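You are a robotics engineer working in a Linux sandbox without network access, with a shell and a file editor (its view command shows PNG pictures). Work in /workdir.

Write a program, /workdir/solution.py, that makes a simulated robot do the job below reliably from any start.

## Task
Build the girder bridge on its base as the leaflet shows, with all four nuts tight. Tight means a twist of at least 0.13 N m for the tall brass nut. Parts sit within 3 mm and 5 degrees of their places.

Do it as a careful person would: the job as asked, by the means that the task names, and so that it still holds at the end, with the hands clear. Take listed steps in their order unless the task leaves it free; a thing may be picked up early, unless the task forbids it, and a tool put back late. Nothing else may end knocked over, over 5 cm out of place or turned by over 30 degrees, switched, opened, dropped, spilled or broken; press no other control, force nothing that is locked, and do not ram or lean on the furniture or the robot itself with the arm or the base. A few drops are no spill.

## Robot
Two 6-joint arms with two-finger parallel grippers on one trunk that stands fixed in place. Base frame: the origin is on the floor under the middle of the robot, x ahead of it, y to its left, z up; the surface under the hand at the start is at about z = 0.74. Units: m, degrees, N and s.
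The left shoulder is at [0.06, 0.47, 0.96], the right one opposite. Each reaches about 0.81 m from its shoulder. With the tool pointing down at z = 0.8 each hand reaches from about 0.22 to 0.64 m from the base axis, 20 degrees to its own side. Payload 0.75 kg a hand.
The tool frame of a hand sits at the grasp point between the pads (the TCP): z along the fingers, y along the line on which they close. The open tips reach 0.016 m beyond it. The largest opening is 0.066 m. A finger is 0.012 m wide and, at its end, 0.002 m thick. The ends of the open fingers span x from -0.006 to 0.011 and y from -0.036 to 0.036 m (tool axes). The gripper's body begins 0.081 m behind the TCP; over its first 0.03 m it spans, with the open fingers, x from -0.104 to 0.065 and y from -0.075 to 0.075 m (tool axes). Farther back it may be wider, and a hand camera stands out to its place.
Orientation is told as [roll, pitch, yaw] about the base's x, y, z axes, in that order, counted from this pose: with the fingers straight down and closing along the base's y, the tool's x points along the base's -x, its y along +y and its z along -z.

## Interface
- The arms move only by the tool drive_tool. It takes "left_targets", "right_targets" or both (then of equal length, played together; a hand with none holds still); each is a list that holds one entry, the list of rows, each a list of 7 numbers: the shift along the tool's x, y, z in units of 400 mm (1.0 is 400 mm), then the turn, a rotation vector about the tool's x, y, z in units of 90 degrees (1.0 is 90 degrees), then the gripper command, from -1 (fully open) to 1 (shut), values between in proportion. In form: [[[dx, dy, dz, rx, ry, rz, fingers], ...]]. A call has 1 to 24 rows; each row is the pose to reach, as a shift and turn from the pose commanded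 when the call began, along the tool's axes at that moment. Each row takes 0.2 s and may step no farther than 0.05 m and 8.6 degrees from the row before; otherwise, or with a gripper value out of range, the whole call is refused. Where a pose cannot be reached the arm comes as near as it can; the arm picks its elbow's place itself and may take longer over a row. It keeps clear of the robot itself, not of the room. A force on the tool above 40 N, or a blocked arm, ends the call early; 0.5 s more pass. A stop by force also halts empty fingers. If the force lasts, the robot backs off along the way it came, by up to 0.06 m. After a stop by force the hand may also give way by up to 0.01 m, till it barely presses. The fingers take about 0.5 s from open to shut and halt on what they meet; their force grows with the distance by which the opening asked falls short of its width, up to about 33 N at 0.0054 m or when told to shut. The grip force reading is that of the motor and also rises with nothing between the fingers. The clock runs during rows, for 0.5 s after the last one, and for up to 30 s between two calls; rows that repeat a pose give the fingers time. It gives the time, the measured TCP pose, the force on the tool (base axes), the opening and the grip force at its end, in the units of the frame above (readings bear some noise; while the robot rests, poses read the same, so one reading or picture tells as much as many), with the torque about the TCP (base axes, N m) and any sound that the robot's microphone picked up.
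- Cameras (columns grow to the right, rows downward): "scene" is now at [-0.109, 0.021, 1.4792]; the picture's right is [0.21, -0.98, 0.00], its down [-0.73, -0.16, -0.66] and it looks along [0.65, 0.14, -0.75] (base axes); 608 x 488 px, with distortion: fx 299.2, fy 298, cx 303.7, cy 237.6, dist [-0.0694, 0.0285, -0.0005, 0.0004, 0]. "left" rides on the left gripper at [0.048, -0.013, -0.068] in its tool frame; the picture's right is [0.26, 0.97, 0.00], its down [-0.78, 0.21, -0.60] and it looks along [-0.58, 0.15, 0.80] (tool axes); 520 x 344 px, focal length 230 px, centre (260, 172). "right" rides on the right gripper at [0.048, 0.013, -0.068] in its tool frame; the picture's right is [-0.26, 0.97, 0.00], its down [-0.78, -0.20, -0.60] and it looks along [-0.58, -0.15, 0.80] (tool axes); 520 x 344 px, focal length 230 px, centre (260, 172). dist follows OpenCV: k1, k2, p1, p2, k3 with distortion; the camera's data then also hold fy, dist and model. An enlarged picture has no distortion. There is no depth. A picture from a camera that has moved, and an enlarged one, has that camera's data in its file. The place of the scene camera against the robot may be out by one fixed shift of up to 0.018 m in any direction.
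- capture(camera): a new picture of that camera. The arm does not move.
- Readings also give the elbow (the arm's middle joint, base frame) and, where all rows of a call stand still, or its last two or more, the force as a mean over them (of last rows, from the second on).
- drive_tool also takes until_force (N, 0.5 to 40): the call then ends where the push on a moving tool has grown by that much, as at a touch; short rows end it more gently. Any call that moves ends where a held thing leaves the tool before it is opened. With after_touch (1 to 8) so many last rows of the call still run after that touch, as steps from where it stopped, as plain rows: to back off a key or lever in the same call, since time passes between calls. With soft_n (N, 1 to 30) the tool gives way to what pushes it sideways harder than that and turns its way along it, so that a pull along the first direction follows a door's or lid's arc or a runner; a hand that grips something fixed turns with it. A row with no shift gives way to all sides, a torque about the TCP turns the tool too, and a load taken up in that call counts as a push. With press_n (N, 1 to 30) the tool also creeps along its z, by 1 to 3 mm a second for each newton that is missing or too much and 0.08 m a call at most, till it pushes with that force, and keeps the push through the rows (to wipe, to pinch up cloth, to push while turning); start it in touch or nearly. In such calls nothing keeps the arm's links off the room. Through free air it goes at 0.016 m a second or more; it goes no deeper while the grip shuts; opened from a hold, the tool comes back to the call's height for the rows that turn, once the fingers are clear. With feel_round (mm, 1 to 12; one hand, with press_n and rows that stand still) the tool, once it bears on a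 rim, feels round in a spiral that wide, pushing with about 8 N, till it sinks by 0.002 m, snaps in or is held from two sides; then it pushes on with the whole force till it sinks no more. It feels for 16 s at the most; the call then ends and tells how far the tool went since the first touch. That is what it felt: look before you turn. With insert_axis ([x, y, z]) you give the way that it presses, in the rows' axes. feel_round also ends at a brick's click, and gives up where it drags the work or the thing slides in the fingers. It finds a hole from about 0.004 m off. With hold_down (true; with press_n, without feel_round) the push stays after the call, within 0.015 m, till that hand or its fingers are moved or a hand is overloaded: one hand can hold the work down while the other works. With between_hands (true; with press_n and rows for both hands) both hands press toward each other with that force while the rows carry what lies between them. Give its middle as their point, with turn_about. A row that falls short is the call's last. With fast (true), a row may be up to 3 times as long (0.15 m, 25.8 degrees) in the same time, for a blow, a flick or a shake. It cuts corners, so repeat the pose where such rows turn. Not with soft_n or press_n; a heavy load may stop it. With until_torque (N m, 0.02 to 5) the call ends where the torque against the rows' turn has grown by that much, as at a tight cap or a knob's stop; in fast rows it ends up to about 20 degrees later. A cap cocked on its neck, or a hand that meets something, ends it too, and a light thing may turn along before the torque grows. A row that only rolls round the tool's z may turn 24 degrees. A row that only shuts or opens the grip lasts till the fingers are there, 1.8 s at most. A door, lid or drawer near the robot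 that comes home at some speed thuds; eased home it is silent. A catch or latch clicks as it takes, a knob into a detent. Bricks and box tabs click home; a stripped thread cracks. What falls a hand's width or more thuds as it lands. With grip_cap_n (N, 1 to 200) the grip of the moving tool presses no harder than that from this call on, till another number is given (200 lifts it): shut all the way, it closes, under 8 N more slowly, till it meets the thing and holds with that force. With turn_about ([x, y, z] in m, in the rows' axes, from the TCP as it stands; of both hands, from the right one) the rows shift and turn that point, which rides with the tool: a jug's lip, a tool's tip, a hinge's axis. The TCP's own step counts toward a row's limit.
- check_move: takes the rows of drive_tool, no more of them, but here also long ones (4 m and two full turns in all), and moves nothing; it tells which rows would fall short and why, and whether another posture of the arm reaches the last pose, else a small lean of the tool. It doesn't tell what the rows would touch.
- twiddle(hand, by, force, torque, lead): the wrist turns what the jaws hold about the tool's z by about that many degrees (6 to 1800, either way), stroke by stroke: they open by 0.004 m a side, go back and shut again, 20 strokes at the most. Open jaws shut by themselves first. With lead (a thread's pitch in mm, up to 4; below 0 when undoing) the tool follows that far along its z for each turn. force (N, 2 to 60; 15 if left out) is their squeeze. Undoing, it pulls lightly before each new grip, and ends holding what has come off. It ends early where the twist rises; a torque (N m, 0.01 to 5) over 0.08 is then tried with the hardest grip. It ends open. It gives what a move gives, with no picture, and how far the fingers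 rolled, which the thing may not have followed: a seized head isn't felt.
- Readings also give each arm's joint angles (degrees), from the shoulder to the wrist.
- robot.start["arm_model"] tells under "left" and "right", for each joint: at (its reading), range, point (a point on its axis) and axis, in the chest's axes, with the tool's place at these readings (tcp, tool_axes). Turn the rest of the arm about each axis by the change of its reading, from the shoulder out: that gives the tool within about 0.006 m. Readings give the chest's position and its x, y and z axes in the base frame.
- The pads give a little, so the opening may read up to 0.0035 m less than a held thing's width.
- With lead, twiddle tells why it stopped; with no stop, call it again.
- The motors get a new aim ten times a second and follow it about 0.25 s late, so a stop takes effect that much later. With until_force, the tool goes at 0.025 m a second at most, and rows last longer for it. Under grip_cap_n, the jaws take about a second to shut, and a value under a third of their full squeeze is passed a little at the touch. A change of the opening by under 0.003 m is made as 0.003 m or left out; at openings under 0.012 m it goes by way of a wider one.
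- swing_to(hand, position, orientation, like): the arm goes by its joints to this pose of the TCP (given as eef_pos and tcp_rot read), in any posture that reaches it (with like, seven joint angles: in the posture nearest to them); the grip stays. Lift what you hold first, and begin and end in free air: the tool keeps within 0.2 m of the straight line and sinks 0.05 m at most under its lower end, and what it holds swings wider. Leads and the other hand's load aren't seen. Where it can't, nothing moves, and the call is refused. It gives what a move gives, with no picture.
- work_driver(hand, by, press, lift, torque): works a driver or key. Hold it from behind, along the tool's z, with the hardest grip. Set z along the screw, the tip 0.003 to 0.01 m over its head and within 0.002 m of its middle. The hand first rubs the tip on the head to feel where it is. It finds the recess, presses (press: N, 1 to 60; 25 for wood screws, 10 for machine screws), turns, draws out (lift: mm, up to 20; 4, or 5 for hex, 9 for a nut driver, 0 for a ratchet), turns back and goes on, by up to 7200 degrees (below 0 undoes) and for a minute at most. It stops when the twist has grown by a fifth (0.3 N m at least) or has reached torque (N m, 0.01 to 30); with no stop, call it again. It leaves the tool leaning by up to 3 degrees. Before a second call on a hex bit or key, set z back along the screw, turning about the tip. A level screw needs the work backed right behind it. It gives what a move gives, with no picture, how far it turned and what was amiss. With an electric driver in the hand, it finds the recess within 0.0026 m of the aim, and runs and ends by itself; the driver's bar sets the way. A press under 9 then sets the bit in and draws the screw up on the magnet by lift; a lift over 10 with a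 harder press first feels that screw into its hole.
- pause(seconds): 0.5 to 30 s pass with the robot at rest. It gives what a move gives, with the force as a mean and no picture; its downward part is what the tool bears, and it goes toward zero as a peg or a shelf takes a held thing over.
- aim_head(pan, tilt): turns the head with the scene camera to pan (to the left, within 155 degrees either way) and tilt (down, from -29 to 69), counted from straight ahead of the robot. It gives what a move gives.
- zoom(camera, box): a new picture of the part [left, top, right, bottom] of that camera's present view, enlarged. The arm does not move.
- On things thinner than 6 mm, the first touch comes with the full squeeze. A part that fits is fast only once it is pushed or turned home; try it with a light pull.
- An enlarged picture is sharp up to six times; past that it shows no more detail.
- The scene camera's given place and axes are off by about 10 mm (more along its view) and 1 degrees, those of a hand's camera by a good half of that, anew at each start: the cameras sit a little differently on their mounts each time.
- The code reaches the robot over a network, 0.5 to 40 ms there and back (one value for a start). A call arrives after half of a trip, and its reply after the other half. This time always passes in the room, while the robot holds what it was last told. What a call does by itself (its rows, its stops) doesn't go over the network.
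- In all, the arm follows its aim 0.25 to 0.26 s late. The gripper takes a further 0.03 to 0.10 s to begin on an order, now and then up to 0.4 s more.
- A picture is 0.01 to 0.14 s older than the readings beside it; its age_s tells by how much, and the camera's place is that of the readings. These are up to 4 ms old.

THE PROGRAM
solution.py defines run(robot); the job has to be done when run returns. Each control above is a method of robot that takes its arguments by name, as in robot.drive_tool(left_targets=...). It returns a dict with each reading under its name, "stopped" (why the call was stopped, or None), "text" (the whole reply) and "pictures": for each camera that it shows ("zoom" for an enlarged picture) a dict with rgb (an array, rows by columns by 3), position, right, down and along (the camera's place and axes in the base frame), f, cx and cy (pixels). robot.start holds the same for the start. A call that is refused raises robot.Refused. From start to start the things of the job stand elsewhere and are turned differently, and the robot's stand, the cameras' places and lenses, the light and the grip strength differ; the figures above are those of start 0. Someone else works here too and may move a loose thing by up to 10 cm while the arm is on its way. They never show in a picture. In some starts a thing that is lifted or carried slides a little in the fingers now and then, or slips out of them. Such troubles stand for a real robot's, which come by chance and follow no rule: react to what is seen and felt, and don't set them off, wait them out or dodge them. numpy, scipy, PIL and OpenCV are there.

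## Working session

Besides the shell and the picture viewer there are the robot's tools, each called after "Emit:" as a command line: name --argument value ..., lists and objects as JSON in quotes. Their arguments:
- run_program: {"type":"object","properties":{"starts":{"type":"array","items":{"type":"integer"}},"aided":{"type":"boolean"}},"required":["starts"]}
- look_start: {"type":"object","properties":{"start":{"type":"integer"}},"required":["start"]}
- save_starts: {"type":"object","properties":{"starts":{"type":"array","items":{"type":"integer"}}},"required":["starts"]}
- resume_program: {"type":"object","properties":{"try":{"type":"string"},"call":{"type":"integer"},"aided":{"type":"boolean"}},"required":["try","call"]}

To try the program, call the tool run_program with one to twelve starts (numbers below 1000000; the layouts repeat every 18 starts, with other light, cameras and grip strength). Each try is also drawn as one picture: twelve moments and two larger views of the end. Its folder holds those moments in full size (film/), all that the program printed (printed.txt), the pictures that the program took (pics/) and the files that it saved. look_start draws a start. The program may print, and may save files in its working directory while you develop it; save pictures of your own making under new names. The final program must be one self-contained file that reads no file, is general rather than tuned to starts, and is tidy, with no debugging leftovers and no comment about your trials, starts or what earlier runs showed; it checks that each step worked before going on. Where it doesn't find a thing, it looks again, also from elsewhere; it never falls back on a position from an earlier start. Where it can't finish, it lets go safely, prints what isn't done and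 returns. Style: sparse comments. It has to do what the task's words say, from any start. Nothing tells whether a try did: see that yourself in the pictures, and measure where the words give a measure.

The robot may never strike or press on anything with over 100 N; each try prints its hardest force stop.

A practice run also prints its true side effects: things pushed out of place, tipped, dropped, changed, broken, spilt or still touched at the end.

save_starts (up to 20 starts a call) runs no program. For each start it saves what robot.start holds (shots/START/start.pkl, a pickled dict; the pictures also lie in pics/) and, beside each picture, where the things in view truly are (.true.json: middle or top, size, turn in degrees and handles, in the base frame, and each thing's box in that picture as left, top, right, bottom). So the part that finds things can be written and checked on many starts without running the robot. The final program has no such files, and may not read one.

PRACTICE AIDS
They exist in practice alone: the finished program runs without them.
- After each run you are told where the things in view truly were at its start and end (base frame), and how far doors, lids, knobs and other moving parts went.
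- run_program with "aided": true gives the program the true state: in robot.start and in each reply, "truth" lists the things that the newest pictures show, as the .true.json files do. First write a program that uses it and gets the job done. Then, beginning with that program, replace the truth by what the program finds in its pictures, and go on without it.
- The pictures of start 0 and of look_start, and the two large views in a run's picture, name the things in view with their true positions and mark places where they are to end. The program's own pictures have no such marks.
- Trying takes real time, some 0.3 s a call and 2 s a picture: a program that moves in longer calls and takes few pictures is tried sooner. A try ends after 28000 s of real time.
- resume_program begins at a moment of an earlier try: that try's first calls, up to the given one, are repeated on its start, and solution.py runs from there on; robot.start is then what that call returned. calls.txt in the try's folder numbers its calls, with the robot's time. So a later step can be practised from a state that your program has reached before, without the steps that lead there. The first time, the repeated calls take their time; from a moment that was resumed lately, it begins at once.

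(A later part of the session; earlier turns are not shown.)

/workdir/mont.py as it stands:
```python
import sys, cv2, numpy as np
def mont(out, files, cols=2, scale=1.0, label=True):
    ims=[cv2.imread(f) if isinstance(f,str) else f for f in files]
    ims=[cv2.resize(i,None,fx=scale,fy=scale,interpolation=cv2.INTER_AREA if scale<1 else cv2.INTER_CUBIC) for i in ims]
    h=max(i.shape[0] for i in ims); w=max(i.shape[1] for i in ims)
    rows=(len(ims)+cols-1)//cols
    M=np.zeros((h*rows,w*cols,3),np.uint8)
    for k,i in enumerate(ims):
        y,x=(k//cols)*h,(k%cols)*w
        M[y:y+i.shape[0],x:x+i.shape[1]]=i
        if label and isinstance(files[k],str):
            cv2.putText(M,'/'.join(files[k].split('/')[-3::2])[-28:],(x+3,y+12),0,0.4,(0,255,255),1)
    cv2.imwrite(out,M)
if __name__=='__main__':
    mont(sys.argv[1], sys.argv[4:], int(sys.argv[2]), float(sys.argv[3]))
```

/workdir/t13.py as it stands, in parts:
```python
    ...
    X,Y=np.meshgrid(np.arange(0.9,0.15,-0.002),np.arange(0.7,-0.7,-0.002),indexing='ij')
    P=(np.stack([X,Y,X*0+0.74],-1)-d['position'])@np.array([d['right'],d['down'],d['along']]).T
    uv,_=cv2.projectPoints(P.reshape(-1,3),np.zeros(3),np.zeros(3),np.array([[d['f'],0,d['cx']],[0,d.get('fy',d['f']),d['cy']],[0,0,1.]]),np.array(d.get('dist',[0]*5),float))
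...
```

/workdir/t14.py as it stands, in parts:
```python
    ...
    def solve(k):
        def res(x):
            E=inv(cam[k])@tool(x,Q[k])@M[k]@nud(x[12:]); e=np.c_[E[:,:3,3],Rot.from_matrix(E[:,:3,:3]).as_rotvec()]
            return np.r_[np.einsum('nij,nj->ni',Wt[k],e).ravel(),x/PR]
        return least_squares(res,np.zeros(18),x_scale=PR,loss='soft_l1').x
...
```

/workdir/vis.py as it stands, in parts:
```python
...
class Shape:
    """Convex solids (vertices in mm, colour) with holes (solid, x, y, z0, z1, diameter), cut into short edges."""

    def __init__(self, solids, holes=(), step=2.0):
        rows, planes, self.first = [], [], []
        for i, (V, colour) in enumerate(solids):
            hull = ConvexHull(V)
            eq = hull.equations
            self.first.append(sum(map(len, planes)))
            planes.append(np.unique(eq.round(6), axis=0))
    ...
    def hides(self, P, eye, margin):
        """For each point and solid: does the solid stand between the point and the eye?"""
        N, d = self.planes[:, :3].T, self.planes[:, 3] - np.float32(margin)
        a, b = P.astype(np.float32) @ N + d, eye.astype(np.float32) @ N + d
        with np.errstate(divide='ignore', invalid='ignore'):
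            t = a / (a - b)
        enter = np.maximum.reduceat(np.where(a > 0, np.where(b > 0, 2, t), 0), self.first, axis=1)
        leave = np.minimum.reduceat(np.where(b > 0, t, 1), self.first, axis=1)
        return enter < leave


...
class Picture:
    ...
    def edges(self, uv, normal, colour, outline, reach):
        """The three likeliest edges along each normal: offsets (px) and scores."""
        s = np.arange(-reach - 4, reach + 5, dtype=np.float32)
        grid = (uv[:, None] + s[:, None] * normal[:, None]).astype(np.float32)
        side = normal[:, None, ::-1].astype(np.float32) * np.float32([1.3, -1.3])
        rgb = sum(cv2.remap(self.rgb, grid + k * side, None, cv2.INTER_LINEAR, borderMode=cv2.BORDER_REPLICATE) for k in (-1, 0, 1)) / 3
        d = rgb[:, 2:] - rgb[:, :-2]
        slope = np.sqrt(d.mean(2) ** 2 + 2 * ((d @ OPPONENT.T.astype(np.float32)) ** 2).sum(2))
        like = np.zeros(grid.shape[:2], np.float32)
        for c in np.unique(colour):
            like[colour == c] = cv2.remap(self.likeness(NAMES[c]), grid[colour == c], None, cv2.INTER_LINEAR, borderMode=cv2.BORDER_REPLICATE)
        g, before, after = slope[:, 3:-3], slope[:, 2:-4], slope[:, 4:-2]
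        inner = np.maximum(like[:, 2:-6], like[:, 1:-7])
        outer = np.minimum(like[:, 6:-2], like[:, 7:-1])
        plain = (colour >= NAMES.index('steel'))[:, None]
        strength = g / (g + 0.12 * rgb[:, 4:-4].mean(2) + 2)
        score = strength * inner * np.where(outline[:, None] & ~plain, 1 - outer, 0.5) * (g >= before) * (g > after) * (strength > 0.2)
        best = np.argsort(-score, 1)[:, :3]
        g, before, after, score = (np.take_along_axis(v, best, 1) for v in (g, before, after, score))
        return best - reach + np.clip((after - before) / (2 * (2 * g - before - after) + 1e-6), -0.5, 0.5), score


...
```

```bash
mkdir -p /workdir/src && cd /workdir && cat > src/a_kin.py <<'E'
"""Builds the girder bridge: finds the parts, calibrates both arms on the base, seats each part by sight, runs the nuts down."""
import cv2
import numpy as np
from scipy import ndimage
from scipy.optimize import least_squares
from scipy.spatial import ConvexHull
from scipy.spatial.transform import Rotation as Rot

MM, DEG = 0.001, np.pi / 180
TABLE = 0.74


class Trouble(Exception):
    """A step did not work out."""


# ---------------------------------------------------------------- poses and arm kinematics

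DOWN = np.diag([-1.0, 1.0, -1.0])
FLANGE = np.array([[0.0, 0, 1], [0, 1, 0], [-1, 0, 0]])
UPPER_ARM, KINK, FOREARM, HAND = np.hypot(0.06, 0.3), np.arctan2(0.06, 0.3), 0.3, 0.1998


def spin(axis, angle):
    c, s = np.cos(angle), np.sin(angle)
    i, j = (axis + 1) % 3, (axis + 2) % 3
    R = np.zeros(np.shape(angle) + (3, 3))
    R[..., axis, axis] = 1
    R[..., i, i] = R[..., j, j] = c
    R[..., j, i], R[..., i, j] = s, -s
    return R


def pose(R=np.eye(3), p=(0, 0, 0)):
    R, p = np.asarray(R, float), np.asarray(p, float)
    T = np.zeros(np.broadcast_shapes(R.shape[:-2], p.shape[:-1]) + (4, 4))
    T[..., :3, :3], T[..., :3, 3], T[..., 3, 3] = R, p, 1
    return T


def flat(x, y, z, yaw=0.0):
    return pose(spin(2, yaw), np.stack(np.broadcast_arrays(x, y, z), -1))


def up(height):
    return flat(0, 0, height)


def heading(T):
    return np.arctan2(T[..., 1, 0], T[..., 0, 0])


def inv(T):
    Rt = np.swapaxes(T[..., :3, :3], -1, -2)
    return pose(Rt, -(Rt @ T[..., :3, 3:])[..., 0])


def apply(T, P):
    if np.ndim(P) == 1:
        return T[..., :3, :3] @ P + T[..., :3, 3]
    return P @ np.swapaxes(T[..., :3, :3], -1, -2) + T[..., None, :3, 3]


def offset(T):
    """A pose as six numbers: shift and rotation vector."""
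    return np.concatenate([T[..., :3, 3], Rot.from_matrix(T[..., :3, :3]).as_rotvec()], -1)


def nudge(d):
    return pose(Rot.from_rotvec(d[..., 3:]).as_matrix(), d[..., :3])


def sigma(shift, turn):
    """Six standard deviations, from mm and degrees."""
    return np.r_[np.broadcast_to(shift, 3) * MM, np.broadcast_to(turn, 3) * DEG]


def shoulder(side):
    return np.array([0.06, 0.47 * side, 0.96])


def elbow(q, side):
    R = spin(2, -side * q[..., 0]) @ spin(1, q[..., 1])
    return pose(R @ spin(1, q[..., 2] - np.pi / 2), shoulder(side) + R @ [0.06, 0, 0.3])


def forward(q, side):
    E = elbow(q, side)
    R = E[..., :3, :3] @ spin(0, -side * q[..., 3]) @ spin(1, q[..., 4]) @ spin(0, -side * q[..., 5]) @ FLANGE
    return pose(R, E[..., :3, 3] + FOREARM * E[..., :3, 0] + HAND * R[..., 2])


def inverse(T, side):
    """Joint angles with the elbow up and the wrist bent down; NaN out of reach."""
    w = T[..., :3, 3] - HAND * T[..., :3, 2] - shoulder(side)
    r = np.hypot(w[..., 0], w[..., 1])
    d = np.hypot(r, w[..., 2])
    with np.errstate(invalid='ignore'):
        lift = np.arccos((UPPER_ARM ** 2 + d * d - FOREARM ** 2) / (2 * UPPER_ARM * d))
        bend = np.arccos((UPPER_ARM ** 2 + FOREARM ** 2 - d * d) / (2 * UPPER_ARM * FOREARM))
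    azimuth = np.arctan2(w[..., 1], w[..., 0])
    q2 = np.pi / 2 - np.arctan2(w[..., 2], r) - lift - KINK
    q3 = np.pi + KINK - bend
    M = np.swapaxes(spin(2, azimuth) @ spin(1, q2 + q3 - np.pi / 2), -1, -2) @ T[..., :3, :3] @ FLANGE.T
    q4 = np.arctan2(M[..., 1, 0], -M[..., 2, 0])
    q5 = np.arccos(np.clip(M[..., 0, 0], -1, 1))
    q6 = np.arctan2(M[..., 0, 1], M[..., 0, 2])
    return np.stack([-side * azimuth, q2, q3, -side * q4, q5, -side * q6], -1)


E
cat > src/b_vision.py <<'E'
# ---------------------------------------------------------------- fitting solid models to pictures

# hue (degrees), its tolerance, least and most saturation, in white-balanced log-chroma
COLOURS = {'teal': (-154, 22, 0.22, 2.0), 'wood': (-6, 16, 0.2, 0.75), 'cream': (-12, 28, 0.085, 0.33),
           'green': (-96, 24, 0.14, 2.0), 'blue': (172, 18, 0.25, 2.0), 'red': (34, 16, 0.3, 2.0),
           'yellow': (-23, 13, 0.5, 3.0), 'brass': (-15, 14, 0.27, 1.0), 'grey': None}
NAMES = list(COLOURS)
GREY = NAMES.index('grey')
OPPONENT = (np.array([[1, 0, -1], [1, -2, 1]]) / np.sqrt([[2], [6]])).T.astype(np.float32)


def box(x, y, z):
    x, y = [v if np.ndim(v) else (-v / 2, v / 2) for v in (x, y)]
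    return np.array([(i, j, k) for i in x for j in y for k in z], float)


def lathe(rings, at=(0, 0), n=24):
    """Vertices of a turned solid from (diameter, height) rings; n = 6 gives a hexagon by its width across flats."""
    grow = 2 / np.sqrt(3) if n == 6 else 1 + (np.pi / n) ** 2 / 4
    return np.array([(at[0] + grow * d / 2 * np.cos(t), at[1] + grow * d / 2 * np.sin(t), z)
                     for d, z in rings for t in np.arange(n) * 2 * np.pi / n])


class Shape:
    """Convex solids (vertices in mm, colour) with holes (solid, x, y, z0, z1, diameter), cut into short edges."""

    def __init__(self, solids, holes=(), step=2.0):
        rows, planes, self.first = [], [], []
        for i, (V, _) in enumerate(solids):
            hull = ConvexHull(V)
            eq = hull.equations
            self.first.append(sum(map(len, planes)))
            planes.append(np.unique(eq.round(6), axis=0))
            for f, (tri, near) in enumerate(zip(hull.simplices, hull.neighbors)):
                for j, g in enumerate(near):
                    bend = eq[f, :3] @ eq[g, :3]
                    if g > f and bend < 0.9999:
                        a, b = V[np.delete(tri, j)]
                        n = int(np.linalg.norm(b - a) / step) + 1
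                        rows += [(*(a + (b - a) * (k + 0.5) / n), *(b - a) / n, *eq[f, :3], *eq[g, :3], 0, bend < 0.8, i)
                                 for k in range(n)]
        for i, x, y, z0, z1, d in holes:
            for t in np.arange(12) * np.pi / 6:
                c, s = np.cos(t), np.sin(t)
                rows += [(x + c * d / 2, y + s * d / 2, z, -s * d / 4, c * d / 4, 0, 0, 0, way, -c, -s, 0,
                          (z1 - z0) / d, z1 - z0 > d, i) for z, way in ((z0, -1), (z1, 1))]
        E = np.array(rows, float)
        self.at, self.along, self.n1, self.n2 = E[:, :3] * MM, E[:, 3:6] * MM, E[:, 6:9], E[:, 9:12]
        self.depth, self.crease, self.owner = E[:, 12], E[:, 13] > 0, E[:, 14].astype(int)
        self.solids = [(V * MM, NAMES.index(colour)) for V, colour in solids]
        self.colour = np.array([colour for _, colour in self.solids])[self.owner]
        self.lot = np.arange(len(E)) * 0.6180339887 % 1
        self.planes = (np.vstack(planes) * [1, 1, 1, MM]).astype(np.float32)
        self.low, self.high = self.at.min(0), self.at.max(0)
        self.middle, self.radius = (self.low + self.high) / 2, np.linalg.norm(self.high - self.low) / 2
        self.corners = box(*zip(self.low, self.high))
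        rim = self.at[self.depth == 0]
        self.skin = rim[np.unique((rim / (6 * MM)).round(), axis=0, return_index=True)[1]]

    def hides(self, P, eye, margin):
        """For each point and solid: does the solid stand between the point and the eye?"""
        N, d = self.planes[:, :3].T, self.planes[:, 3] - np.float32(margin)
        a, b = P.astype(np.float32) @ N + d, eye.astype(np.float32) @ N + d
        with np.errstate(divide='ignore', invalid='ignore'):
            t = a / (a - b)
        enter = np.maximum.reduceat(np.where(a > 0, np.where(b > 0, 2, t), 0), self.first, axis=1)
        leave = np.minimum.reduceat(np.where(b > 0, t, 1), self.first, axis=1)
        return enter < leave


def sample(image, uv):
    return cv2.remap(image, np.float32(uv), None, cv2.INTER_LINEAR, borderMode=cv2.BORDER_REPLICATE)


class Picture:
    """An undistorted picture; `told` is the camera's pose as the robot gives it, `grey` the tint of the table."""

    def __init__(self, data, grey=None):
        self.f, self.centre = data['f'], np.array([data['cx'], data['cy']]) - 0.5
        U, _, V = np.linalg.svd(np.array([data['right'], data['down'], data['along']]).T)
        self.told = pose(U @ V, data['position'])
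        self.rgb = cv2.GaussianBlur(np.asarray(data['rgb'], np.float32), (0, 0), 0.7)
        self.size = np.array(self.rgb.shape[1::-1])
        tint = np.log(self.rgb + 8) @ OPPONENT
        if grey is None:
            pale = tint[::3, ::3][self.rgb[::3, ::3].mean(2) > 55]
            grey = np.zeros(2)
            for width in (0.25, 0.1, 0.05):
                near = pale[np.linalg.norm(pale - grey, axis=1) < width]
                grey = np.median(near, 0) if len(near) > 50 else grey
        self.grey = grey
        tint -= np.float32(grey)
        self.hue, self.sat = np.degrees(np.arctan2(tint[..., 1], tint[..., 0])), np.hypot(tint[..., 0], tint[..., 1])
        self.maps = {}

    def likeness(self, colour):
        if colour not in self.maps:
            if colour == GREY:
                m = np.clip((0.22 - self.sat) / 0.1, 0, 1)
            else:
                hue, tolerance, least, most = COLOURS[NAMES[colour]]
                m = 1 / (1 + np.square(np.square(((self.hue - hue + 180) % 360 - 180) / tolerance)))
                m *= np.clip((self.sat / least - 0.6) / 0.8, 0, 1) * np.clip((1.2 - self.sat / most) / 0.4, 0, 1)
            self.maps[colour] = m.astype(np.float32)
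        return self.maps[colour]

    def project(self, P):
        return self.f * P[..., :2] / np.maximum(P[..., 2:], 0.01) + self.centre

    def ground(self, cam, uv, height):
        """Where the rays through these pixels meet a level plane."""
        ray = np.concatenate([(np.asarray(uv) - self.centre) / self.f, np.ones(np.shape(uv)[:-1] + (1,))], -1) @ cam[:3, :3].T
        return cam[:3, 3] + ray * (height - cam[2, 3]) / np.minimum(ray[..., 2:], -0.05)

    def edges(self, uv, normal, colour, outline, reach):
        """The three likeliest edges along each normal: offsets (px) and scores."""
        grid = uv[:, None] + np.arange(-reach - 4, reach + 5)[:, None] * normal[:, None]
        side = normal[:, None, ::-1] * [1.3, -1.3]
        rgb = sum(sample(self.rgb, grid + k * side) for k in (-1, 0, 1)) / 3
        d = rgb[:, 2:] - rgb[:, :-2]
        slope = np.sqrt(d.mean(2) ** 2 + 2 * ((d @ OPPONENT) ** 2).sum(2))
        like = np.zeros(grid.shape[:2], np.float32)
        for c in np.unique(colour):
            like[colour == c] = sample(self.likeness(c), grid[colour == c])
        g, before, after = slope[:, 3:-3], slope[:, 2:-4], slope[:, 4:-2]
        inner, outer = np.maximum(like[:, 2:-6], like[:, 1:-7]), np.minimum(like[:, 6:-2], like[:, 7:-1])
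        strength = g / (g + 0.12 * rgb[:, 4:-4].mean(2) + 2)
        score = strength * inner * np.where((outline & (colour != GREY))[:, None], 1 - 0.8 * outer, 0.5)
        score *= (g >= before) & (g > after) & (strength > 0.2)
        best = np.argsort(-score, 1)[:, :3]
        g, before, after, score = (np.take_along_axis(v, best, 1) for v in (g, before, after, score))
        return best - reach + np.clip((after - before) / (2 * (2 * g - before - after) + 1e-6), -0.5, 0.5), score


def stitch(tiles):
    """One picture from enlargements of the same view."""
    f = tiles[0]['f']
    spans = np.array([(np.array([(0, 0), t['rgb'].shape[1::-1]]) - [t['cx'], t['cy']]) * f / t['f'] for t in tiles])
    low = spans[:, 0].min(0)
    size = tuple(np.ceil(spans[:, 1].max(0) - low).astype(int))
    total = np.zeros(size[::-1] + (4,), np.float32)
    for tile, span in zip(tiles, spans):
        k = f / tile['f']
        weight = np.outer(*[np.minimum(np.arange(n) + 1, n - np.arange(n)).clip(0, 20) for n in tile['rgb'].shape[:2]])[..., None]
        total += cv2.warpAffine(np.float32(np.dstack([tile['rgb'] * weight, weight])), np.c_[k * np.eye(2), span[0] - low + (k - 1) / 2], size)
    return dict(tiles[0], rgb=total[..., :3] / np.maximum(total[..., 3:], 1e-6), cx=-low[0], cy=-low[1])


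def chain(poses, links):
    T = np.eye(4)
    for link in links:
        T = T @ (poses[link] if isinstance(link, str) else link)
    return T


def visible(pic, cam, shape, T, screens, holes=True, spacing=5.0):
    """Edge samples of a shape that the camera should see: index, pixel, outward normal, whether on the outline."""
    M = inv(cam) @ T
    eye = inv(M)[:3, 3]
    v = eye - shape.at
    far = np.linalg.norm(v, axis=1)
    a, b = (shape.n1 * v).sum(1) / far, (shape.n2 * v).sum(1) / far
    outline = (a * b < 0) & ((a > 0) | (-a * b >= shape.depth * (1 - a * a)))
    i = np.flatnonzero(outline | (shape.crease & (a > 0.15) & (b > 0.15)) if holes else outline & (shape.depth == 0))
    P = apply(M, shape.at[i])
    uv = pic.project(P)
    t = pic.project(P + 0.01 * shape.along[i] @ M[:3, :3].T) - uv
    keep = (P[:, 2] > 0.02) & np.all((uv > 4) & (uv < pic.size - 5), 1) & (shape.lot[i] * spacing < 100 * np.linalg.norm(t, axis=1))
    i, P, uv, t = i[keep], P[keep], uv[keep], t[keep]
    hidden = shape.hides(shape.at[i], eye, -0.1 * MM)
    hidden[np.arange(len(i)), shape.owner[i]] = False
    keep = ~hidden.any(1)
    X = apply(T, shape.at[i])
    sight = X - cam[:3, 3]
    sight /= np.linalg.norm(sight, axis=1, keepdims=True)
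    for other, To, margin in screens:
        if To is not T:
            c = apply(To, other.middle) - cam[:3, 3]
            k = np.flatnonzero(keep & (c @ c - (sight @ c) ** 2 < (other.radius + 0.01) ** 2))
            if len(k):
                back = inv(To)
                keep[k] = ~other.hides(apply(back, X[k]), apply(back, cam[:3, 3]), margin).any(1)
    i, P, uv, t = i[keep], P[keep], uv[keep], t[keep]
    normal = t[:, ::-1] * [1, -1] / np.linalg.norm(t, axis=1, keepdims=True)
    out = pic.project(P + 1e-4 * (shape.n1[i] + shape.n2[i]) @ M[:3, :3].T) - uv
    return i, uv, normal * np.where((out * normal).sum(1) < 0, -1, 1)[:, None], outline[i]


def fit(views, bodies, screens, poses, free, search):
    """Moves the free poses till the bodies' edges lie on the pictures' edges.

    A chain is a list of poses and of names in `poses`. views: (picture, chain); bodies: {name: (shape, chain)};
    screens: (shape, chain, margin), which only hide; free: {name: its prior's sigmas}; search: radii (mm), coarse to fine.
    Returns the poses, their covariances and, for each body, the share of its outline that was found.
    """
    start, poses = poses, dict(poses)
    slot = {name: slice(6 * k, 6 * k + 6) for k, name in enumerate(free)}
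    prior = 1 / np.concatenate(list(free.values())) ** 2
    for radius in search:
        placed = {name: chain(poses, links) for name, (_, links) in bodies.items()}
        blinds = [(shape, chain(poses, links), margin) for shape, links, margin in screens]
        blinds += [(bodies[name][0], T, -0.1 * MM) for name, T in placed.items()]
        blocks = []
        for pic, mount in views:
            cam = chain(poses, mount)
            for n, (name, (shape, links)) in enumerate(bodies.items()):
                i, uv, normal, outline = visible(pic, cam, shape, placed[name], blinds, radius < 3.5)
                if len(i) < 3:
                    continue
                X = apply(placed[name], shape.at[i])
                P = apply(inv(cam), X)
                reach = int(np.clip(pic.f * radius * MM / np.median(P[:, 2]), 3, 60))
                found, score = pic.edges(uv, normal, shape.colour[i], outline, reach)
                pull = np.c_[normal, -(normal * P[:, :2]).sum(1) / P[:, 2]] * (pic.f / P[:, 2:]) @ cam[:3, :3].T
                J = np.zeros((len(i), len(prior)))
                for sign, path in ((1, links), (-1, mount)):
                    for k, link in enumerate(path):
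                        if isinstance(link, str) and link in slot:
                            W = chain(poses, path[:k + 1])
                            J[:, slot[link]] += sign * np.c_[pull @ W[:3, :3], np.cross(X - W[:3, 3], pull) @ W[:3, :3]]
                telling = outline & (shape.colour[i] != GREY) & (shape.depth[i] == 0)
                blocks.append((J, found, score, np.full(len(i), reach), np.full(len(i), 1 / (1 + len(i) / 60)), np.where(telling, n, -1)))
        if not blocks:
            return poses, {name: np.diag(free[name] ** 2) for name in free}, dict.fromkeys(bodies, 0.0)
        J, found, score, reach, share, owner = (np.concatenate(v) for v in zip(*blocks))
        drift = np.concatenate([offset(inv(start[name]) @ poses[name]) for name in free])
        step = np.zeros(len(prior))
        for shrink in (0.6, 0.6, 0.45, 0.35, 0.25, 0.2, 0.15, 0.15):
            width = np.maximum(reach * shrink, 0.7)[:, None]
            w = score * np.exp(-0.5 * ((found - (J @ step)[:, None]) / width) ** 2)
            w /= w.sum(1, keepdims=True) + 0.15
            w *= share[:, None] / (0.7 * width) ** 2
            H = (J.T * w.sum(1)) @ J + np.diag(prior)
            step = np.linalg.solve(H, J.T @ (w * found).sum(1) - prior * drift)
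        for name in free:
            poses[name] = poses[name] @ nudge(step[slot[name]])
    hit = ((np.abs(found - (J @ step)[:, None]) < np.maximum(1.5, 0.35 * reach)[:, None]) & (score > 0.05)).any(1)
    C = np.linalg.inv(H)
    return (poses, {name: C[slot[name], slot[name]] for name in free},
            {name: hit[owner == n].sum() / max((owner == n).sum(), 12) for n, name in enumerate(bodies)})


def paint(pic, cam, bodies, scale=1.0, whole=False):
    """Colour labels (-1 for none) of (shape, pose) bodies as the camera would see them, and the label image's corner."""
    solids = sorted(((apply(T, V), colour) for shape, T in bodies for V, colour in shape.solids), key=lambda s: s[0][:, 2].max())
    back = inv(cam)
    outlines = [((pic.project(apply(back, V)) + 0.5) * scale - 0.5, colour) for V, colour in solids if apply(back, V)[:, 2].min() > 0.005]
    corner, size = np.zeros(2, int), np.round(pic.size * scale).astype(int)
    if not whole and outlines:
        uv = np.vstack([uv for uv, _ in outlines]).clip(-size, 2 * size)
        corner = np.floor(uv.min(0)).astype(int) - 5
        size = np.ceil(uv.max(0)).astype(int) + 6 - corner
    labels = np.full(size[::-1], -1, np.int16)
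    for uv, colour in outlines:
        cv2.fillConvexPoly(labels, cv2.convexHull(np.int32((uv - corner).clip(-3e4, 3e4) * 16)), colour, cv2.LINE_8, 4)
    return labels, corner


def match(pic, cam, bodies, guesses, known, slack):
    """Slides the bodies' silhouette about each guessed pose, by up to `slack`; gives the best score and pose.

    `known` marks the pixels that other things are known to cover.
    """
    middle = apply(guesses[0] @ bodies[0][1], bodies[0][0].middle)
    per_metre = pic.f / max(apply(inv(cam), middle)[2], 0.03)
    scale = min(1.0, 40 / (per_metre * bodies[0][0].radius), 1000 / per_metre)
    pad = int(slack * per_metre * scale) + 1
    span = int(1.6 * bodies[0][0].radius * per_metre * scale) + pad + 8
    origin = ((pic.project(apply(inv(cam), middle)) + 0.5) * scale).astype(int) - span
    warp = np.c_[scale * np.eye(2), (scale - 1) / 2 - origin]
    covered = cv2.warpAffine(known, warp, (2 * span, 2 * span), borderValue=1).astype(np.float32)
    colours = {colour for shape, _ in bodies for _, colour in shape.solids} - {GREY}
    like = {c: cv2.warpAffine(pic.likeness(c), warp, (2 * span, 2 * span)) * (1 - covered) for c in colours}
    best = (-1.0, guesses[0])
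    for T in guesses:
        labels, corner = paint(pic, cam, [(shape, T @ at) for shape, at in bodies], scale)
        inside = (labels >= 0) & (labels != GREY)
        ring = (cv2.dilate(np.uint8(inside), np.ones((7, 7))) > 0) & (labels < 0)
        u, v = corner - origin - pad
        window = np.s_[v:v + labels.shape[0] + 2 * pad, u:u + labels.shape[1] + 2 * pad]
        if min(u, v) < 0 or max(window[0].stop, window[1].stop) > 2 * span or not inside.any():
            continue
        score = cv2.matchTemplate(covered[window], np.float32(inside * 0.3 / inside.sum()), cv2.TM_CCORR)
        for c in colours:
            score += cv2.matchTemplate(like[c][window], np.float32((labels == c) / inside.sum() - ring / ring.sum()), cv2.TM_CCORR)
        _, top, _, at = cv2.minMaxLoc(score)
        if top > best[0]:
            here = apply(T @ bodies[0][1], bodies[0][0].middle)
            there = pic.ground(cam, pic.project(apply(inv(cam), here)) + (np.array(at) - pad) / scale, here[2])
            best = (top, pose(p=there - here) @ T)
    return best


E
cat > src/c_parts.py <<'E'
# ---------------------------------------------------------------- the kit and the gripper (mm; origin at the bottom middle, x along the length)

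ROD_X, ROD_Y, PIN_X, PITCH = 101.6, 38.1, 33.87, 12.7
BOTH = (-1, 1)
RODS = [(a * ROD_X, b * ROD_Y) for a in BOTH for b in BOTH]
PAD = np.array([2.5, 0, 16]) * MM


def slab(length, width, low, high, x=0.0, y=0.0):
    return x, y, (low + high) / 2, length / 2, width / 2, (high - low) / 2, 0


def post(diameter, low, high, x=0.0, y=0.0):
    return x, y, (low + high) / 2, 0, 0, (high - low) / 2, diameter / 2


def pin(foot, top, at=(0, 0), cone=3.5):
    return lathe([(6, foot), (6, top - cone), (3, top)], at, 12), 'grey'


def walls(length, width, low, high, colour):
    return [(box(length, (s * width / 2, s * (width / 2 - 1.5)), (low, high)), colour) for s in BOTH]


class Kind:
    """A sort of part: how it looks, the room it takes, its symmetry, and where it goes on the base (x, y, z, yaw)."""

    def __init__(self, name, shape, blocks, symmetry=2, seats=(), holes=(), tips=114, width=0, heights=(), offsets=(0,)):
        self.name, self.shape, self.colour = name, shape, shape.solids[0][1]
        self.blocks = np.array(blocks) * MM
        self.turns = flat(0, 0, 0, np.arange(symmetry) * 2 * np.pi / symmetry)
        self.round = symmetry > 6
        self.seats = [flat(x * MM, y * MM, z * MM, yaw * DEG) for x, y, z, yaw in seats]
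        self.holes, self.tips = np.array(holes) * MM, tips * MM
        self.width, self.heights, self.offsets = width * MM, np.array(heights) * MM, np.array(offsets) * MM


BASE = Kind(
    'base',
    Shape([(box(270, 116, (0, 12)), 'wood'), (box(124, 112, (12, 12.2)), 'teal')] + [pin(12, 114, at, 4.5) for at in RODS], step=2.5),
    [slab(270, 116, 0, 12)] + [post(6, 12, 116, *at) for at in RODS])
PIER = Kind(
    'pier', Shape([(lathe([(21, 0), (22, 0.5), (22, 35.5), (21, 36)], n=36), 'cream')], [(0, 0, 0, 0, 36, 6.7)], 1.5),
    [post(22, 0, 36)], symmetry=24, seats=[(x, y, 12, 0) for x, y in RODS], holes=[(0, 0, 0)], width=22, heights=(22, 28))
GIRDER = Kind(
    'girder',
    Shape([(box(101.6, 31.75, (10.5, 12)), 'green'), *walls(101.6, 31.75, 0, 11.8, 'green'), pin(12, 21)],
          [(0, PITCH * (i + 0.5), s * PITCH / 2, 10.5, 12, 4) for i in range(-4, 4) for s in BOTH]
          + [(0, s * ROD_Y, 0, 10.5, 12, 6.5) for s in BOTH]),
    [slab(101.6, 31.75, 0, 12), post(6, 12, 22)], seats=[(s * ROD_X, 0, 37.5, 90) for s in BOTH],
    holes=[(s * ROD_Y, 0, 10.5) for s in BOTH], width=31.75, heights=(6,), offsets=(0, -12, 12, -24, 24, -36, 36))
DECK = Kind(
    'deck',
    Shape([(box(241.3, 50.8, (0, 1.5)), 'blue'), *walls(241.3, 50.8, 0.2, 12, 'blue')],
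          [(0, PITCH * i, PITCH * j, 0, 1.5, 4) for i in range(-9, 10) for j in (-1.5, -0.5, 0.5, 1.5) if abs(i) != 8 or abs(j) > 1]
          + [(0, s * ROD_X, 0, 0, 1.5, 6.5) for s in BOTH], 3),
    [slab(241.3, 50.8, 0, 12)], seats=[(0, 0, 49.5, 0)], holes=[(s * ROD_X, 0, 0) for s in BOTH], tips=58.5,
    width=50.8, heights=(6,), offsets=(0, -15, 15, -30, 30))
TRUSS = Kind(
    'truss',
    Shape([(lathe([(14, 0), (14, 52)], (s * ROD_X, 0)), 'red') for s in BOTH]
          + [(box(191, 12, (42, 52)), 'red'), (box(191, 16, (0, 1.5)), 'red'), (box(191, 2, (0.2, 12)), 'red')]
          + [pin(52, 61, (s * PIN_X, 0)) for s in BOTH], [(i, s * ROD_X, 0, 0, 52, 6.8) for i, s in enumerate(BOTH)], 2.5),
    [slab(217.2, 14, 0, 52)] + [post(6, 52, 62, s * PIN_X) for s in BOTH], seats=[(0, s * ROD_Y, 49.5, 0) for s in BOTH],
    holes=[(s * ROD_X, 0, 0) for s in BOTH], width=12, heights=(45,), offsets=(0, -15, 15, -30, 30))
TIE = Kind(
    'tie',
    Shape([(box(95.25, 19.05, (0, 1.5)), 'yellow'), *walls(44, 19.05, 0.2, 12, 'yellow')],
          [(0, PITCH * i, 0, 0, 1.5, 4) for i in range(-2, 3)] + [(0, s * ROD_Y, 0, 0, 1.5, 6.5) for s in BOTH], 1.5),
    [slab(95.25, 19.05, 0, 1.5), slab(44, 19.05, 0, 12)], seats=[(x, 0, 101.5, 90) for x in (-ROD_X, -PIN_X, PIN_X, ROD_X)],
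    holes=[(s * ROD_Y, 0, 0) for s in BOTH], width=19.05, heights=(6,), offsets=(0, -12, 12))
NUT = Kind(
    'nut', Shape([(lathe([(13, 0), (13, 10)], n=6), 'brass')], [(0, 0, 0, 0, 10, 6.5)], 0.8),
    [post(15, 0, 10)], symmetry=6, seats=[(x, y, 103, 0) for x, y in RODS], holes=[(0, 0, 0)], width=13, heights=(4.5,))
KIT = (PIER, GIRDER, DECK, TRUSS, TIE, NUT)

# sections of a finger: z, its span in x, and its span in y beyond half the opening
FINGER = np.array([(16, -3.5, 8.5, 0, 2), (-52, -26, 31, 6.5, 26), (-81, -18, 23, 6, 28)])


def fingers(opening):
    half = opening / 2 / MM
    return Shape([(np.vstack([box((x0, x1), (s * (half + y0), s * (half + y1)), (z,)) for z, x0, x1, y0, y1 in FINGER]), 'grey')
                  for s in BOTH], step=50)


def finger_skin():
    points = []
    for z in (16, 13, 9, 4, -2, -9, -17, -26, -35, -44, -52, -62, -72):
        x0, x1, y0, y1 = (np.interp(-z, -FINGER[:, 0], column) for column in FINGER.T[1:])
        points += [(x, y, z, 0) for x in np.linspace(x0, x1, int((x1 - x0) / 7) + 2) for y in (y0, y1)]
        points += [(x, y, z, 0) for x in (x0, x1) for y in np.linspace(y0, y1, int((y1 - y0) / 8) + 2)[1:-1]]
    return np.array(points) * MM


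SKIN = finger_skin()
# balls (x, y, z, radius) that fill the rail, the camera, the motor, the depth camera and the wrist
BODY = np.array([(x, y, -92, 12) for x in (-15, 0, 15) for y in range(-66, 67, 12)] + [(54, y, -76, 14) for y in (-13, 0, 13)]
                + [(x, y, -122, 24) for x in (-30, 0) for y in (-15, 15)] + [(x, 0, z, 28) for x in (-65, -90) for z in (-122, -138)]
                + [(0, 0, z, 40) for z in (-160, -185, -210)]) * MM


def gripper(opening):
    """The gripper as balls (x, y, z, radius) in the tool frame."""
    skin = SKIN + [0, opening / 2, 0, 0]
    return np.vstack([skin, skin * [1, -1, 1, 1], BODY])


E
cat > src/d_room.py <<'E'
# ---------------------------------------------------------------- what stands on the table

AREA = np.array([[0.16, -0.76], [0.92, 0.68]])
CELL, LAYERS = 4 * MM, np.arange(0, 0.3, 8 * MM)
ON_TABLE = sigma((10, 10, 0.7), (0.2, 0.2, 8))


class Part:
    """A part at a pose in the room; once it is seated, `seat` is its pose on the base."""

    def __init__(self, kind, at):
        self.kind, self.at, self.seat = kind, at, None


class Room:
    def __init__(self):
        self.base, self.parts = None, []
        self.clutter = self.floor = None

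    def set_base(self, at):
        self.base.at = at
        for part in self.seated():
            part.at = at @ part.seat

    def seated(self):
        return [part for part in self.parts if part.seat is not None]

    def loose(self, kind=None):
        return [part for part in self.parts if part.seat is None and kind in (None, part.kind)]

    def things(self, but=()):
        return [thing for thing in [self.base] + self.parts if thing not in but]

    def gap(self, balls, but=(), limit=0.03):
        """For each set of balls (x, y, z, radius): the least distance, up to `limit`, to the things and the clutter."""
        P, radius = np.float32(balls[..., :3].reshape(-1, 3)), np.float32(balls[..., 3].ravel())
        index = np.rint((P - np.r_[AREA[0], TABLE]) / [CELL, CELL, LAYERS[1]]).astype(int).clip(0, np.array(self.clutter.shape) - 1)
        gap = np.minimum(self.clutter[tuple(index.T)] - radius, limit)
        low = np.flatnonzero(P[:, 2] - radius < TABLE + 0.12 + limit)
        if len(low):
            reach = radius[low].max() + limit
            span = P[low].min(0) - reach, P[low].max(0) + reach
            for thing in self.things(but):
                corners = apply(thing.at, thing.kind.shape.corners)
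                first, last = corners.min(0), corners.max(0)
                if np.all(first < span[1]) and np.all(last > span[0]):
                    near = low[np.all((P[low] > first - reach) & (P[low] < last + reach), 1)]
                    blocks = np.float32(thing.kind.blocks)
                    d = np.maximum(np.abs(apply(np.float32(inv(thing.at)), P[near])[:, None] - blocks[:, :3]) - blocks[:, 3:6], 0)
                    d = np.hypot(np.maximum(np.hypot(d[..., 0], d[..., 1]) - blocks[:, 6], 0), d[..., 2]).min(1)
                    gap[near] = np.minimum(gap[near], d - radius[near])
        return gap.reshape(balls.shape[:-1]).min(-1)

    def covered(self, pic, cam, but=(), more=()):
        """The pixels that known things cover."""
        bodies = [(thing.kind.shape, thing.at) for thing in self.things(but) if thing] + list(more)
        return np.uint8(paint(pic, cam, bodies, whole=True)[0] >= 0)

    def screens(self, but=()):
        return [(thing.kind.shape, [thing.at], 0.5 * MM) for thing in self.things(but) if thing]

    def support(self, xy):
        """The height of the surface under a point."""
        local = apply(inv(self.base.at), np.r_[xy[:2], TABLE])
        return TABLE + 12 * MM * np.all(np.abs(local[:2]) < BASE.shape.high[:2])

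    def find_base(self, pic, cam):
        """Places the base, with what is built on it, by the scene picture; gives the camera's corrected pose."""
        built = [(BASE.shape, np.eye(4))] + [(part.kind.shape, part.seat) for part in self.seated()]
        nothing = np.zeros(pic.sat.shape, np.uint8)
        if self.base:
            centres = [self.base.at[:3, 3] + (x, y, 0) for x in (-0.08, 0, 0.08) for y in (-0.08, 0, 0.08)]
        else:
            _, _, stats, middles = cv2.connectedComponentsWithStats(np.uint8(pic.likeness(NAMES.index('teal')) > 0.5))
            centres = [pic.ground(cam, middles[1 + k], TABLE + 12 * MM) for k in np.argsort(-stats[1:, 4])[:3]]
        yaws = heading(self.base.at) + np.arange(-60, 61, 4) * DEG if self.base else np.arange(-180, 0, 4) * DEG
        tries = [match(pic, cam, built, flat(x, y, TABLE, yaws), nothing, 0.045) for x, y, _ in centres]
        score, at = max(tries, key=lambda t: t[0], default=(0, None))
        if score < 0.4:
            raise Trouble('the base is not to be seen')
        bodies = {n: (shape, ['base', seat]) for n, (shape, seat) in enumerate(built)}
        free = {'base': sigma((20, 20, 0.01), (0.01, 0.01, 5)), 'camera': sigma(0.01, 0.01) if self.base else sigma((8, 8, 15), 1)}
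        poses, _, seen = fit([(pic, ['camera'])], bodies, [], {'base': at, 'camera': cam}, free, (12, 8, 6, 4, 3, 2, 2))
        if seen[0] < 0.55:
            raise Trouble('the base is not to be seen clearly')
        self.base = self.base or Part(BASE, at)
        self.set_base(poses['base'])
        return poses['camera']

    def find_parts(self, pic, cam, kind, count, blind=()):
        """Adds up to `count` loose parts of a kind that the picture shows and the room does not list yet."""
        shape, tried, found = kind.shape, {}, []
        step = 2 * np.pi if kind.round else min(15 * DEG, 5 * MM / shape.radius)
        yaws = np.arange(0, 2 * np.pi / len(kind.turns), step)
        while len(found) < count:
            known = self.covered(pic, cam, more=blind)
            mask = np.uint8(pic.likeness(kind.colour) > 0.5) & (1 - cv2.dilate(known, np.ones((3, 3))))
            _, _, stats, middles = cv2.connectedComponentsWithStats(cv2.morphologyEx(mask, cv2.MORPH_CLOSE, np.ones((3, 3))))
            offers = []
            for stat, middle in zip(stats[1:], middles[1:]):
                if stat[4] < 20:
                    continue
                key = tuple(stat)
                if key not in tried:
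                    tried[key] = self.try_blob(pic, cam, kind, yaws, middle, stat[4], known, blind)
                offers.append(key)
            best = max(offers, key=lambda key: tried[key][0], default=None)
            if best is None or tried[best][0] < 1.15:
                break
            found.append(Part(kind, tried[best][1]))
            self.parts.append(found[-1])
            tried[best] = (0, None)
        return found

    def try_blob(self, pic, cam, kind, yaws, middle, area, known, blind):
        shape = kind.shape
        x, y, _ = pic.ground(cam, middle, TABLE + shape.middle[2])
        if np.hypot(*(self.base.at[:2, 3] - (x, y))) > 0.62 or not np.all((AREA[0] < (x, y)) & ((x, y) < AREA[1])):
            return 0, None
        guesses = flat(x, y, self.support((x, y)), yaws)
        if not 0.2 < area / max((paint(pic, cam, [(shape, guesses[0])])[0] == kind.colour).sum(), 1) < 4:
            return 0, None
        score, at = match(pic, cam, [(shape, np.eye(4))], guesses, known, 0.006 + 0.4 * shape.radius)
        if score < 0.35:
            return 0, None
        screens = self.screens() + [(other, [T], 3 * MM) for other, T in blind]
        poses, _, seen = fit([(pic, [cam])], {0: (shape, ['part'])}, screens, {'part': at}, {'part': ON_TABLE}, (5, 3, 2, 1.5))
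        x, y, _ = poses['part'][:3, 3]
        return score + seen[0], flat(x, y, self.support((x, y)), heading(poses['part']))

    def map_clutter(self, pic, cam):
        """Bounds, by their silhouettes, the things on the table that are no part of the job."""
        light = np.log(cv2.GaussianBlur(pic.rgb.mean(2), (0, 0), 1.0) + 15)
        rough = np.hypot(cv2.Sobel(light, -1, 1, 0), cv2.Sobel(light, -1, 0, 1)) / 8 * pic.f / 1000
        busy = np.uint8((rough > 0.025) | (cv2.blur(pic.sat, (3, 3)) > 0.2) | (pic.rgb.max(2) < 2))
        _, regions = cv2.connectedComponents(1 - cv2.dilate(busy, np.ones((3, 3))), connectivity=4)
        known = cv2.dilate(self.covered(pic, cam), np.ones((15, 15))) > 0
        table = regions == 1 + np.bincount(regions[known], minlength=2)[1:].argmax()
        for thing in self.things():
            outline = pic.project(apply(inv(cam) @ thing.at, thing.kind.shape.corners))
            known |= cv2.fillConvexPoly(np.zeros_like(busy), cv2.convexHull(np.int32(outline)), 1) > 0
        foreign = cv2.morphologyEx(np.uint8(~table & ~known), cv2.MORPH_OPEN, np.ones((7, 7)))
        X, Y = np.meshgrid(*[np.arange(a, b, CELL) for a, b in AREA.T], indexing='ij')

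        def seen(mask, height):
            uv = pic.project(apply(inv(cam), np.dstack([X, Y, np.full_like(X, TABLE + height)])))
            return cv2.remap(np.uint8(mask), np.float32(uv), None, cv2.INTER_NEAREST, borderMode=cv2.BORDER_REPLICATE) > 0

        top = cv2.fillConvexPoly(np.zeros(X.shape, np.uint8), cv2.convexHull(cv2.findNonZero(np.uint8(seen(table, 0)))), 1) > 0
        solid = np.logical_and.accumulate([top & seen(foreign, height) for height in LAYERS]).transpose(1, 2, 0)
        solid[..., 0] = solid[..., 1]
        self.clutter = np.float32(ndimage.distance_transform_edt(~solid, sampling=(CELL, CELL, LAYERS[1])))
        self.floor = np.float32(ndimage.distance_transform_edt(top & ~seen(foreign, 0), sampling=CELL))


E
cat > build.sh <<'E'
#!/bin/bash
cd /workdir && cat src/*.py > bridge.py && python -m py_compile bridge.py
E
chmod +x build.sh && ./build.sh && cat > t16.py <<'E'
import pickle,sys,time,lay
from bridge import *
import bridge
from mont import mont
np.set_printoptions(precision=1,suppress=True,linewidth=170)
NM={'pier':'cream pier','girder':'green cross girder','deck':'blue bridge deck','truss':'red side truss','tie':'yellow top tie','nut':'tall brass nut','base':'bridge base'}
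S=[];old=Room.try_blob
def tb(s,pic,cam,kind,*a):
    r=old(s,pic,cam,kind,*a)
    if r[0]>0: S.append((kind.name,round(float(r[0]),2)))
    return r
Room.try_blob=tb
ims=[];R={}
for s in map(int,sys.argv[1:]):
    sc,Z,out,txt=pickle.load(open(f'runs/012_start{s}/log.pkl','rb')); t0=time.time(); S.clear()
    pic=Picture(stitch(Z)); room=Room(); cam=room.find_base(pic,pic.told); t1=time.time()
    for k in (TRUSS,DECK,GIRDER,TIE,PIER,NUT): room.find_parts(pic,cam,k,len(k.seats))
    t2=time.time(); room.map_clutter(pic,cam); t3=time.time()
    T=lay.things(s); E=[]
    for p in room.things():
        c=[t for t in T if t['name']==NM[p.kind.name]]; t=min(c,key=lambda t:np.linalg.norm(np.array(t['centre'][:2])-p.at[:2,3])); e=(p.at[:2,3]-t['centre'][:2])*1e3
        if np.linalg.norm(e)<30: E.append(e)
    E=np.array(E); print(s,len(room.parts),len(E),'base err',E[0],'rel max',np.abs(E-E[0]).max(0),'t',round(t1-t0,1),round(t2-t1,1),round(t3-t2,1))
    print('  ',{k.name:sorted([v for n,v in S if n==k.name])[::-1][:7] for k in KIT})
    h=(room.clutter==0).sum(2); im=np.dstack([np.uint8((room.floor>0)*90)]*3); im[h>0]=np.c_[np.clip(h[h>0]*12,0,255),0*h[h>0],255-np.clip(h[h>0]*12,0,255)]
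    for p in room.things():
        c=apply(p.at,p.kind.shape.corners)[:,:2]; cv2.polylines(im,[cv2.convexHull(np.int32(((c-AREA[0])/CELL)[:,::-1]))],True,(0,255,255))
    ims.append(im[::-1,::-1].copy()); R[s]=room
mont('v/a.png',ims,3,1.5)
E
python t16.py 3 4 7 9 10 12 14 15 16
```

```text
3 17 16 base err [-4.7 -1.6] rel max [5.6 3.4] t 0.8 1.7 0.6
   {'pier': [1.91, 1.87, 1.86, 1.86, 0.99], 'girder': [1.7, 1.69, 0.86, 0.63], 'deck': [1.63], 'truss': [1.64, 1.51], 'tie': [1.85, 1.81, 1.8, 1.79, 0.99, 0.77, 0.7], 'nut': [1.8, 1.79, 1.71, 1.53, 1.18, 1.14, 1.13]}
4 17 16 base err [-12.2   3.9] rel max [4.7 2.3] t 0.6 1.7 0.5
   {'pier': [1.92, 1.92, 1.92, 1.91], 'girder': [1.93, 1.91, 0.93, 0.61], 'deck': [1.86], 'truss': [1.68, 1.66], 'tie': [1.87, 1.86, 1.82, 1.75, 1.02, 0.76, 0.72], 'nut': [1.77, 1.77, 1.76, 1.7, 1.32, 1.1, 1.06]}
7 17 16 base err [-3.5  3.3] rel max [5.7 1.7] t 0.7 1.6 0.5
   {'pier': [1.87, 1.82, 1.81, 1.72], 'girder': [1.9, 1.84, 0.94, 0.62], 'deck': [1.57], 'truss': [1.65, 1.47], 'tie': [1.82, 1.81, 1.79, 1.79, 1.05, 0.97, 0.76], 'nut': [1.85, 1.84, 1.76, 1.73, 1.26, 1.18, 0.95]}
9 17 16 base err [-7.6 -4.3] rel max [4.2 2.7] t 0.6 1.5 0.5
   {'pier': [1.86, 1.83, 1.82, 1.78, 0.65], 'girder': [1.9, 1.85, 0.79, 0.65], 'deck': [1.7], 'truss': [1.68, 1.62], 'tie': [1.84, 1.76, 1.73, 1.67, 1.05, 0.84, 0.8], 'nut': [1.86, 1.86, 1.83, 1.68, 1.26, 1.16, 1.11]}
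10 17 16 base err [10.6 10. ] rel max [6.2 2. ] t 0.7 1.6 0.6
   {'pier': [1.91, 1.89, 1.88, 1.86], 'girder': [1.9, 1.89, 1.06, 0.77], 'deck': [1.63], 'truss': [1.77, 1.71], 'tie': [1.84, 1.84, 1.82, 1.81, 1.01, 0.75, 0.75], 'nut': [1.89, 1.88, 1.88, 1.79, 1.25, 1.17, 1.17]}
12 17 16 base err [26.4 12.1] rel max [5.2 1.8] t 0.5 1.5 0.4
   {'pier': [1.91, 1.89, 1.8, 1.71], 'girder': [1.86, 1.73, 0.86, 0.59], 'deck': [1.66], 'truss': [1.68, 1.57], 'tie': [1.87, 1.84, 1.84, 1.83, 1.01, 0.72, 0.7], 'nut': [1.87, 1.85, 1.77, 1.69, 1.17, 1.09, 1.04]}
14 17 16 base err [-4.9 -1.8] rel max [9.1 4.1] t 0.8 1.7 0.5
   {'pier': [1.91, 1.9, 1.9, 1.82], 'girder': [1.89, 1.88, 1.0, 0.77], 'deck': [1.69], 'truss': [1.62, 1.61], 'tie': [1.84, 1.82, 1.79, 1.77, 0.97, 0.88, 0.79], 'nut': [1.88, 1.88, 1.85, 1.72, 1.24, 1.2, 1.16]}
15 16 16 base err [-4. -9.] rel max [4.  1.9] t 0.5 1.4 0.4
   {'pier': [1.93, 1.93, 1.93, 1.92], 'girder': [1.92, 1.78], 'deck': [1.59], 'truss': [1.68, 1.62], 'tie': [1.86, 1.81, 1.8, 1.8, 0.79, 0.73, 0.73], 'nut': [1.77, 1.73, 1.68, 1.03, 1.03, 1.01, 1.0]}
16 16 15 base err [-9.6  6.8] rel max [10.   4.3] t 0.6 1.5 0.5
   {'pier': [1.71, 1.55, 1.4, 1.04, 0.95], 'girder': [1.91, 1.71, 1.03, 0.75], 'deck': [1.81], 'truss': [1.65, 1.53], 'tie': [1.86, 1.86, 1.83, 1.82, 0.99, 0.98, 0.77], 'nut': [1.83, 1.74, 1.68, 1.18, 1.04, 1.02, 0.99]}
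```

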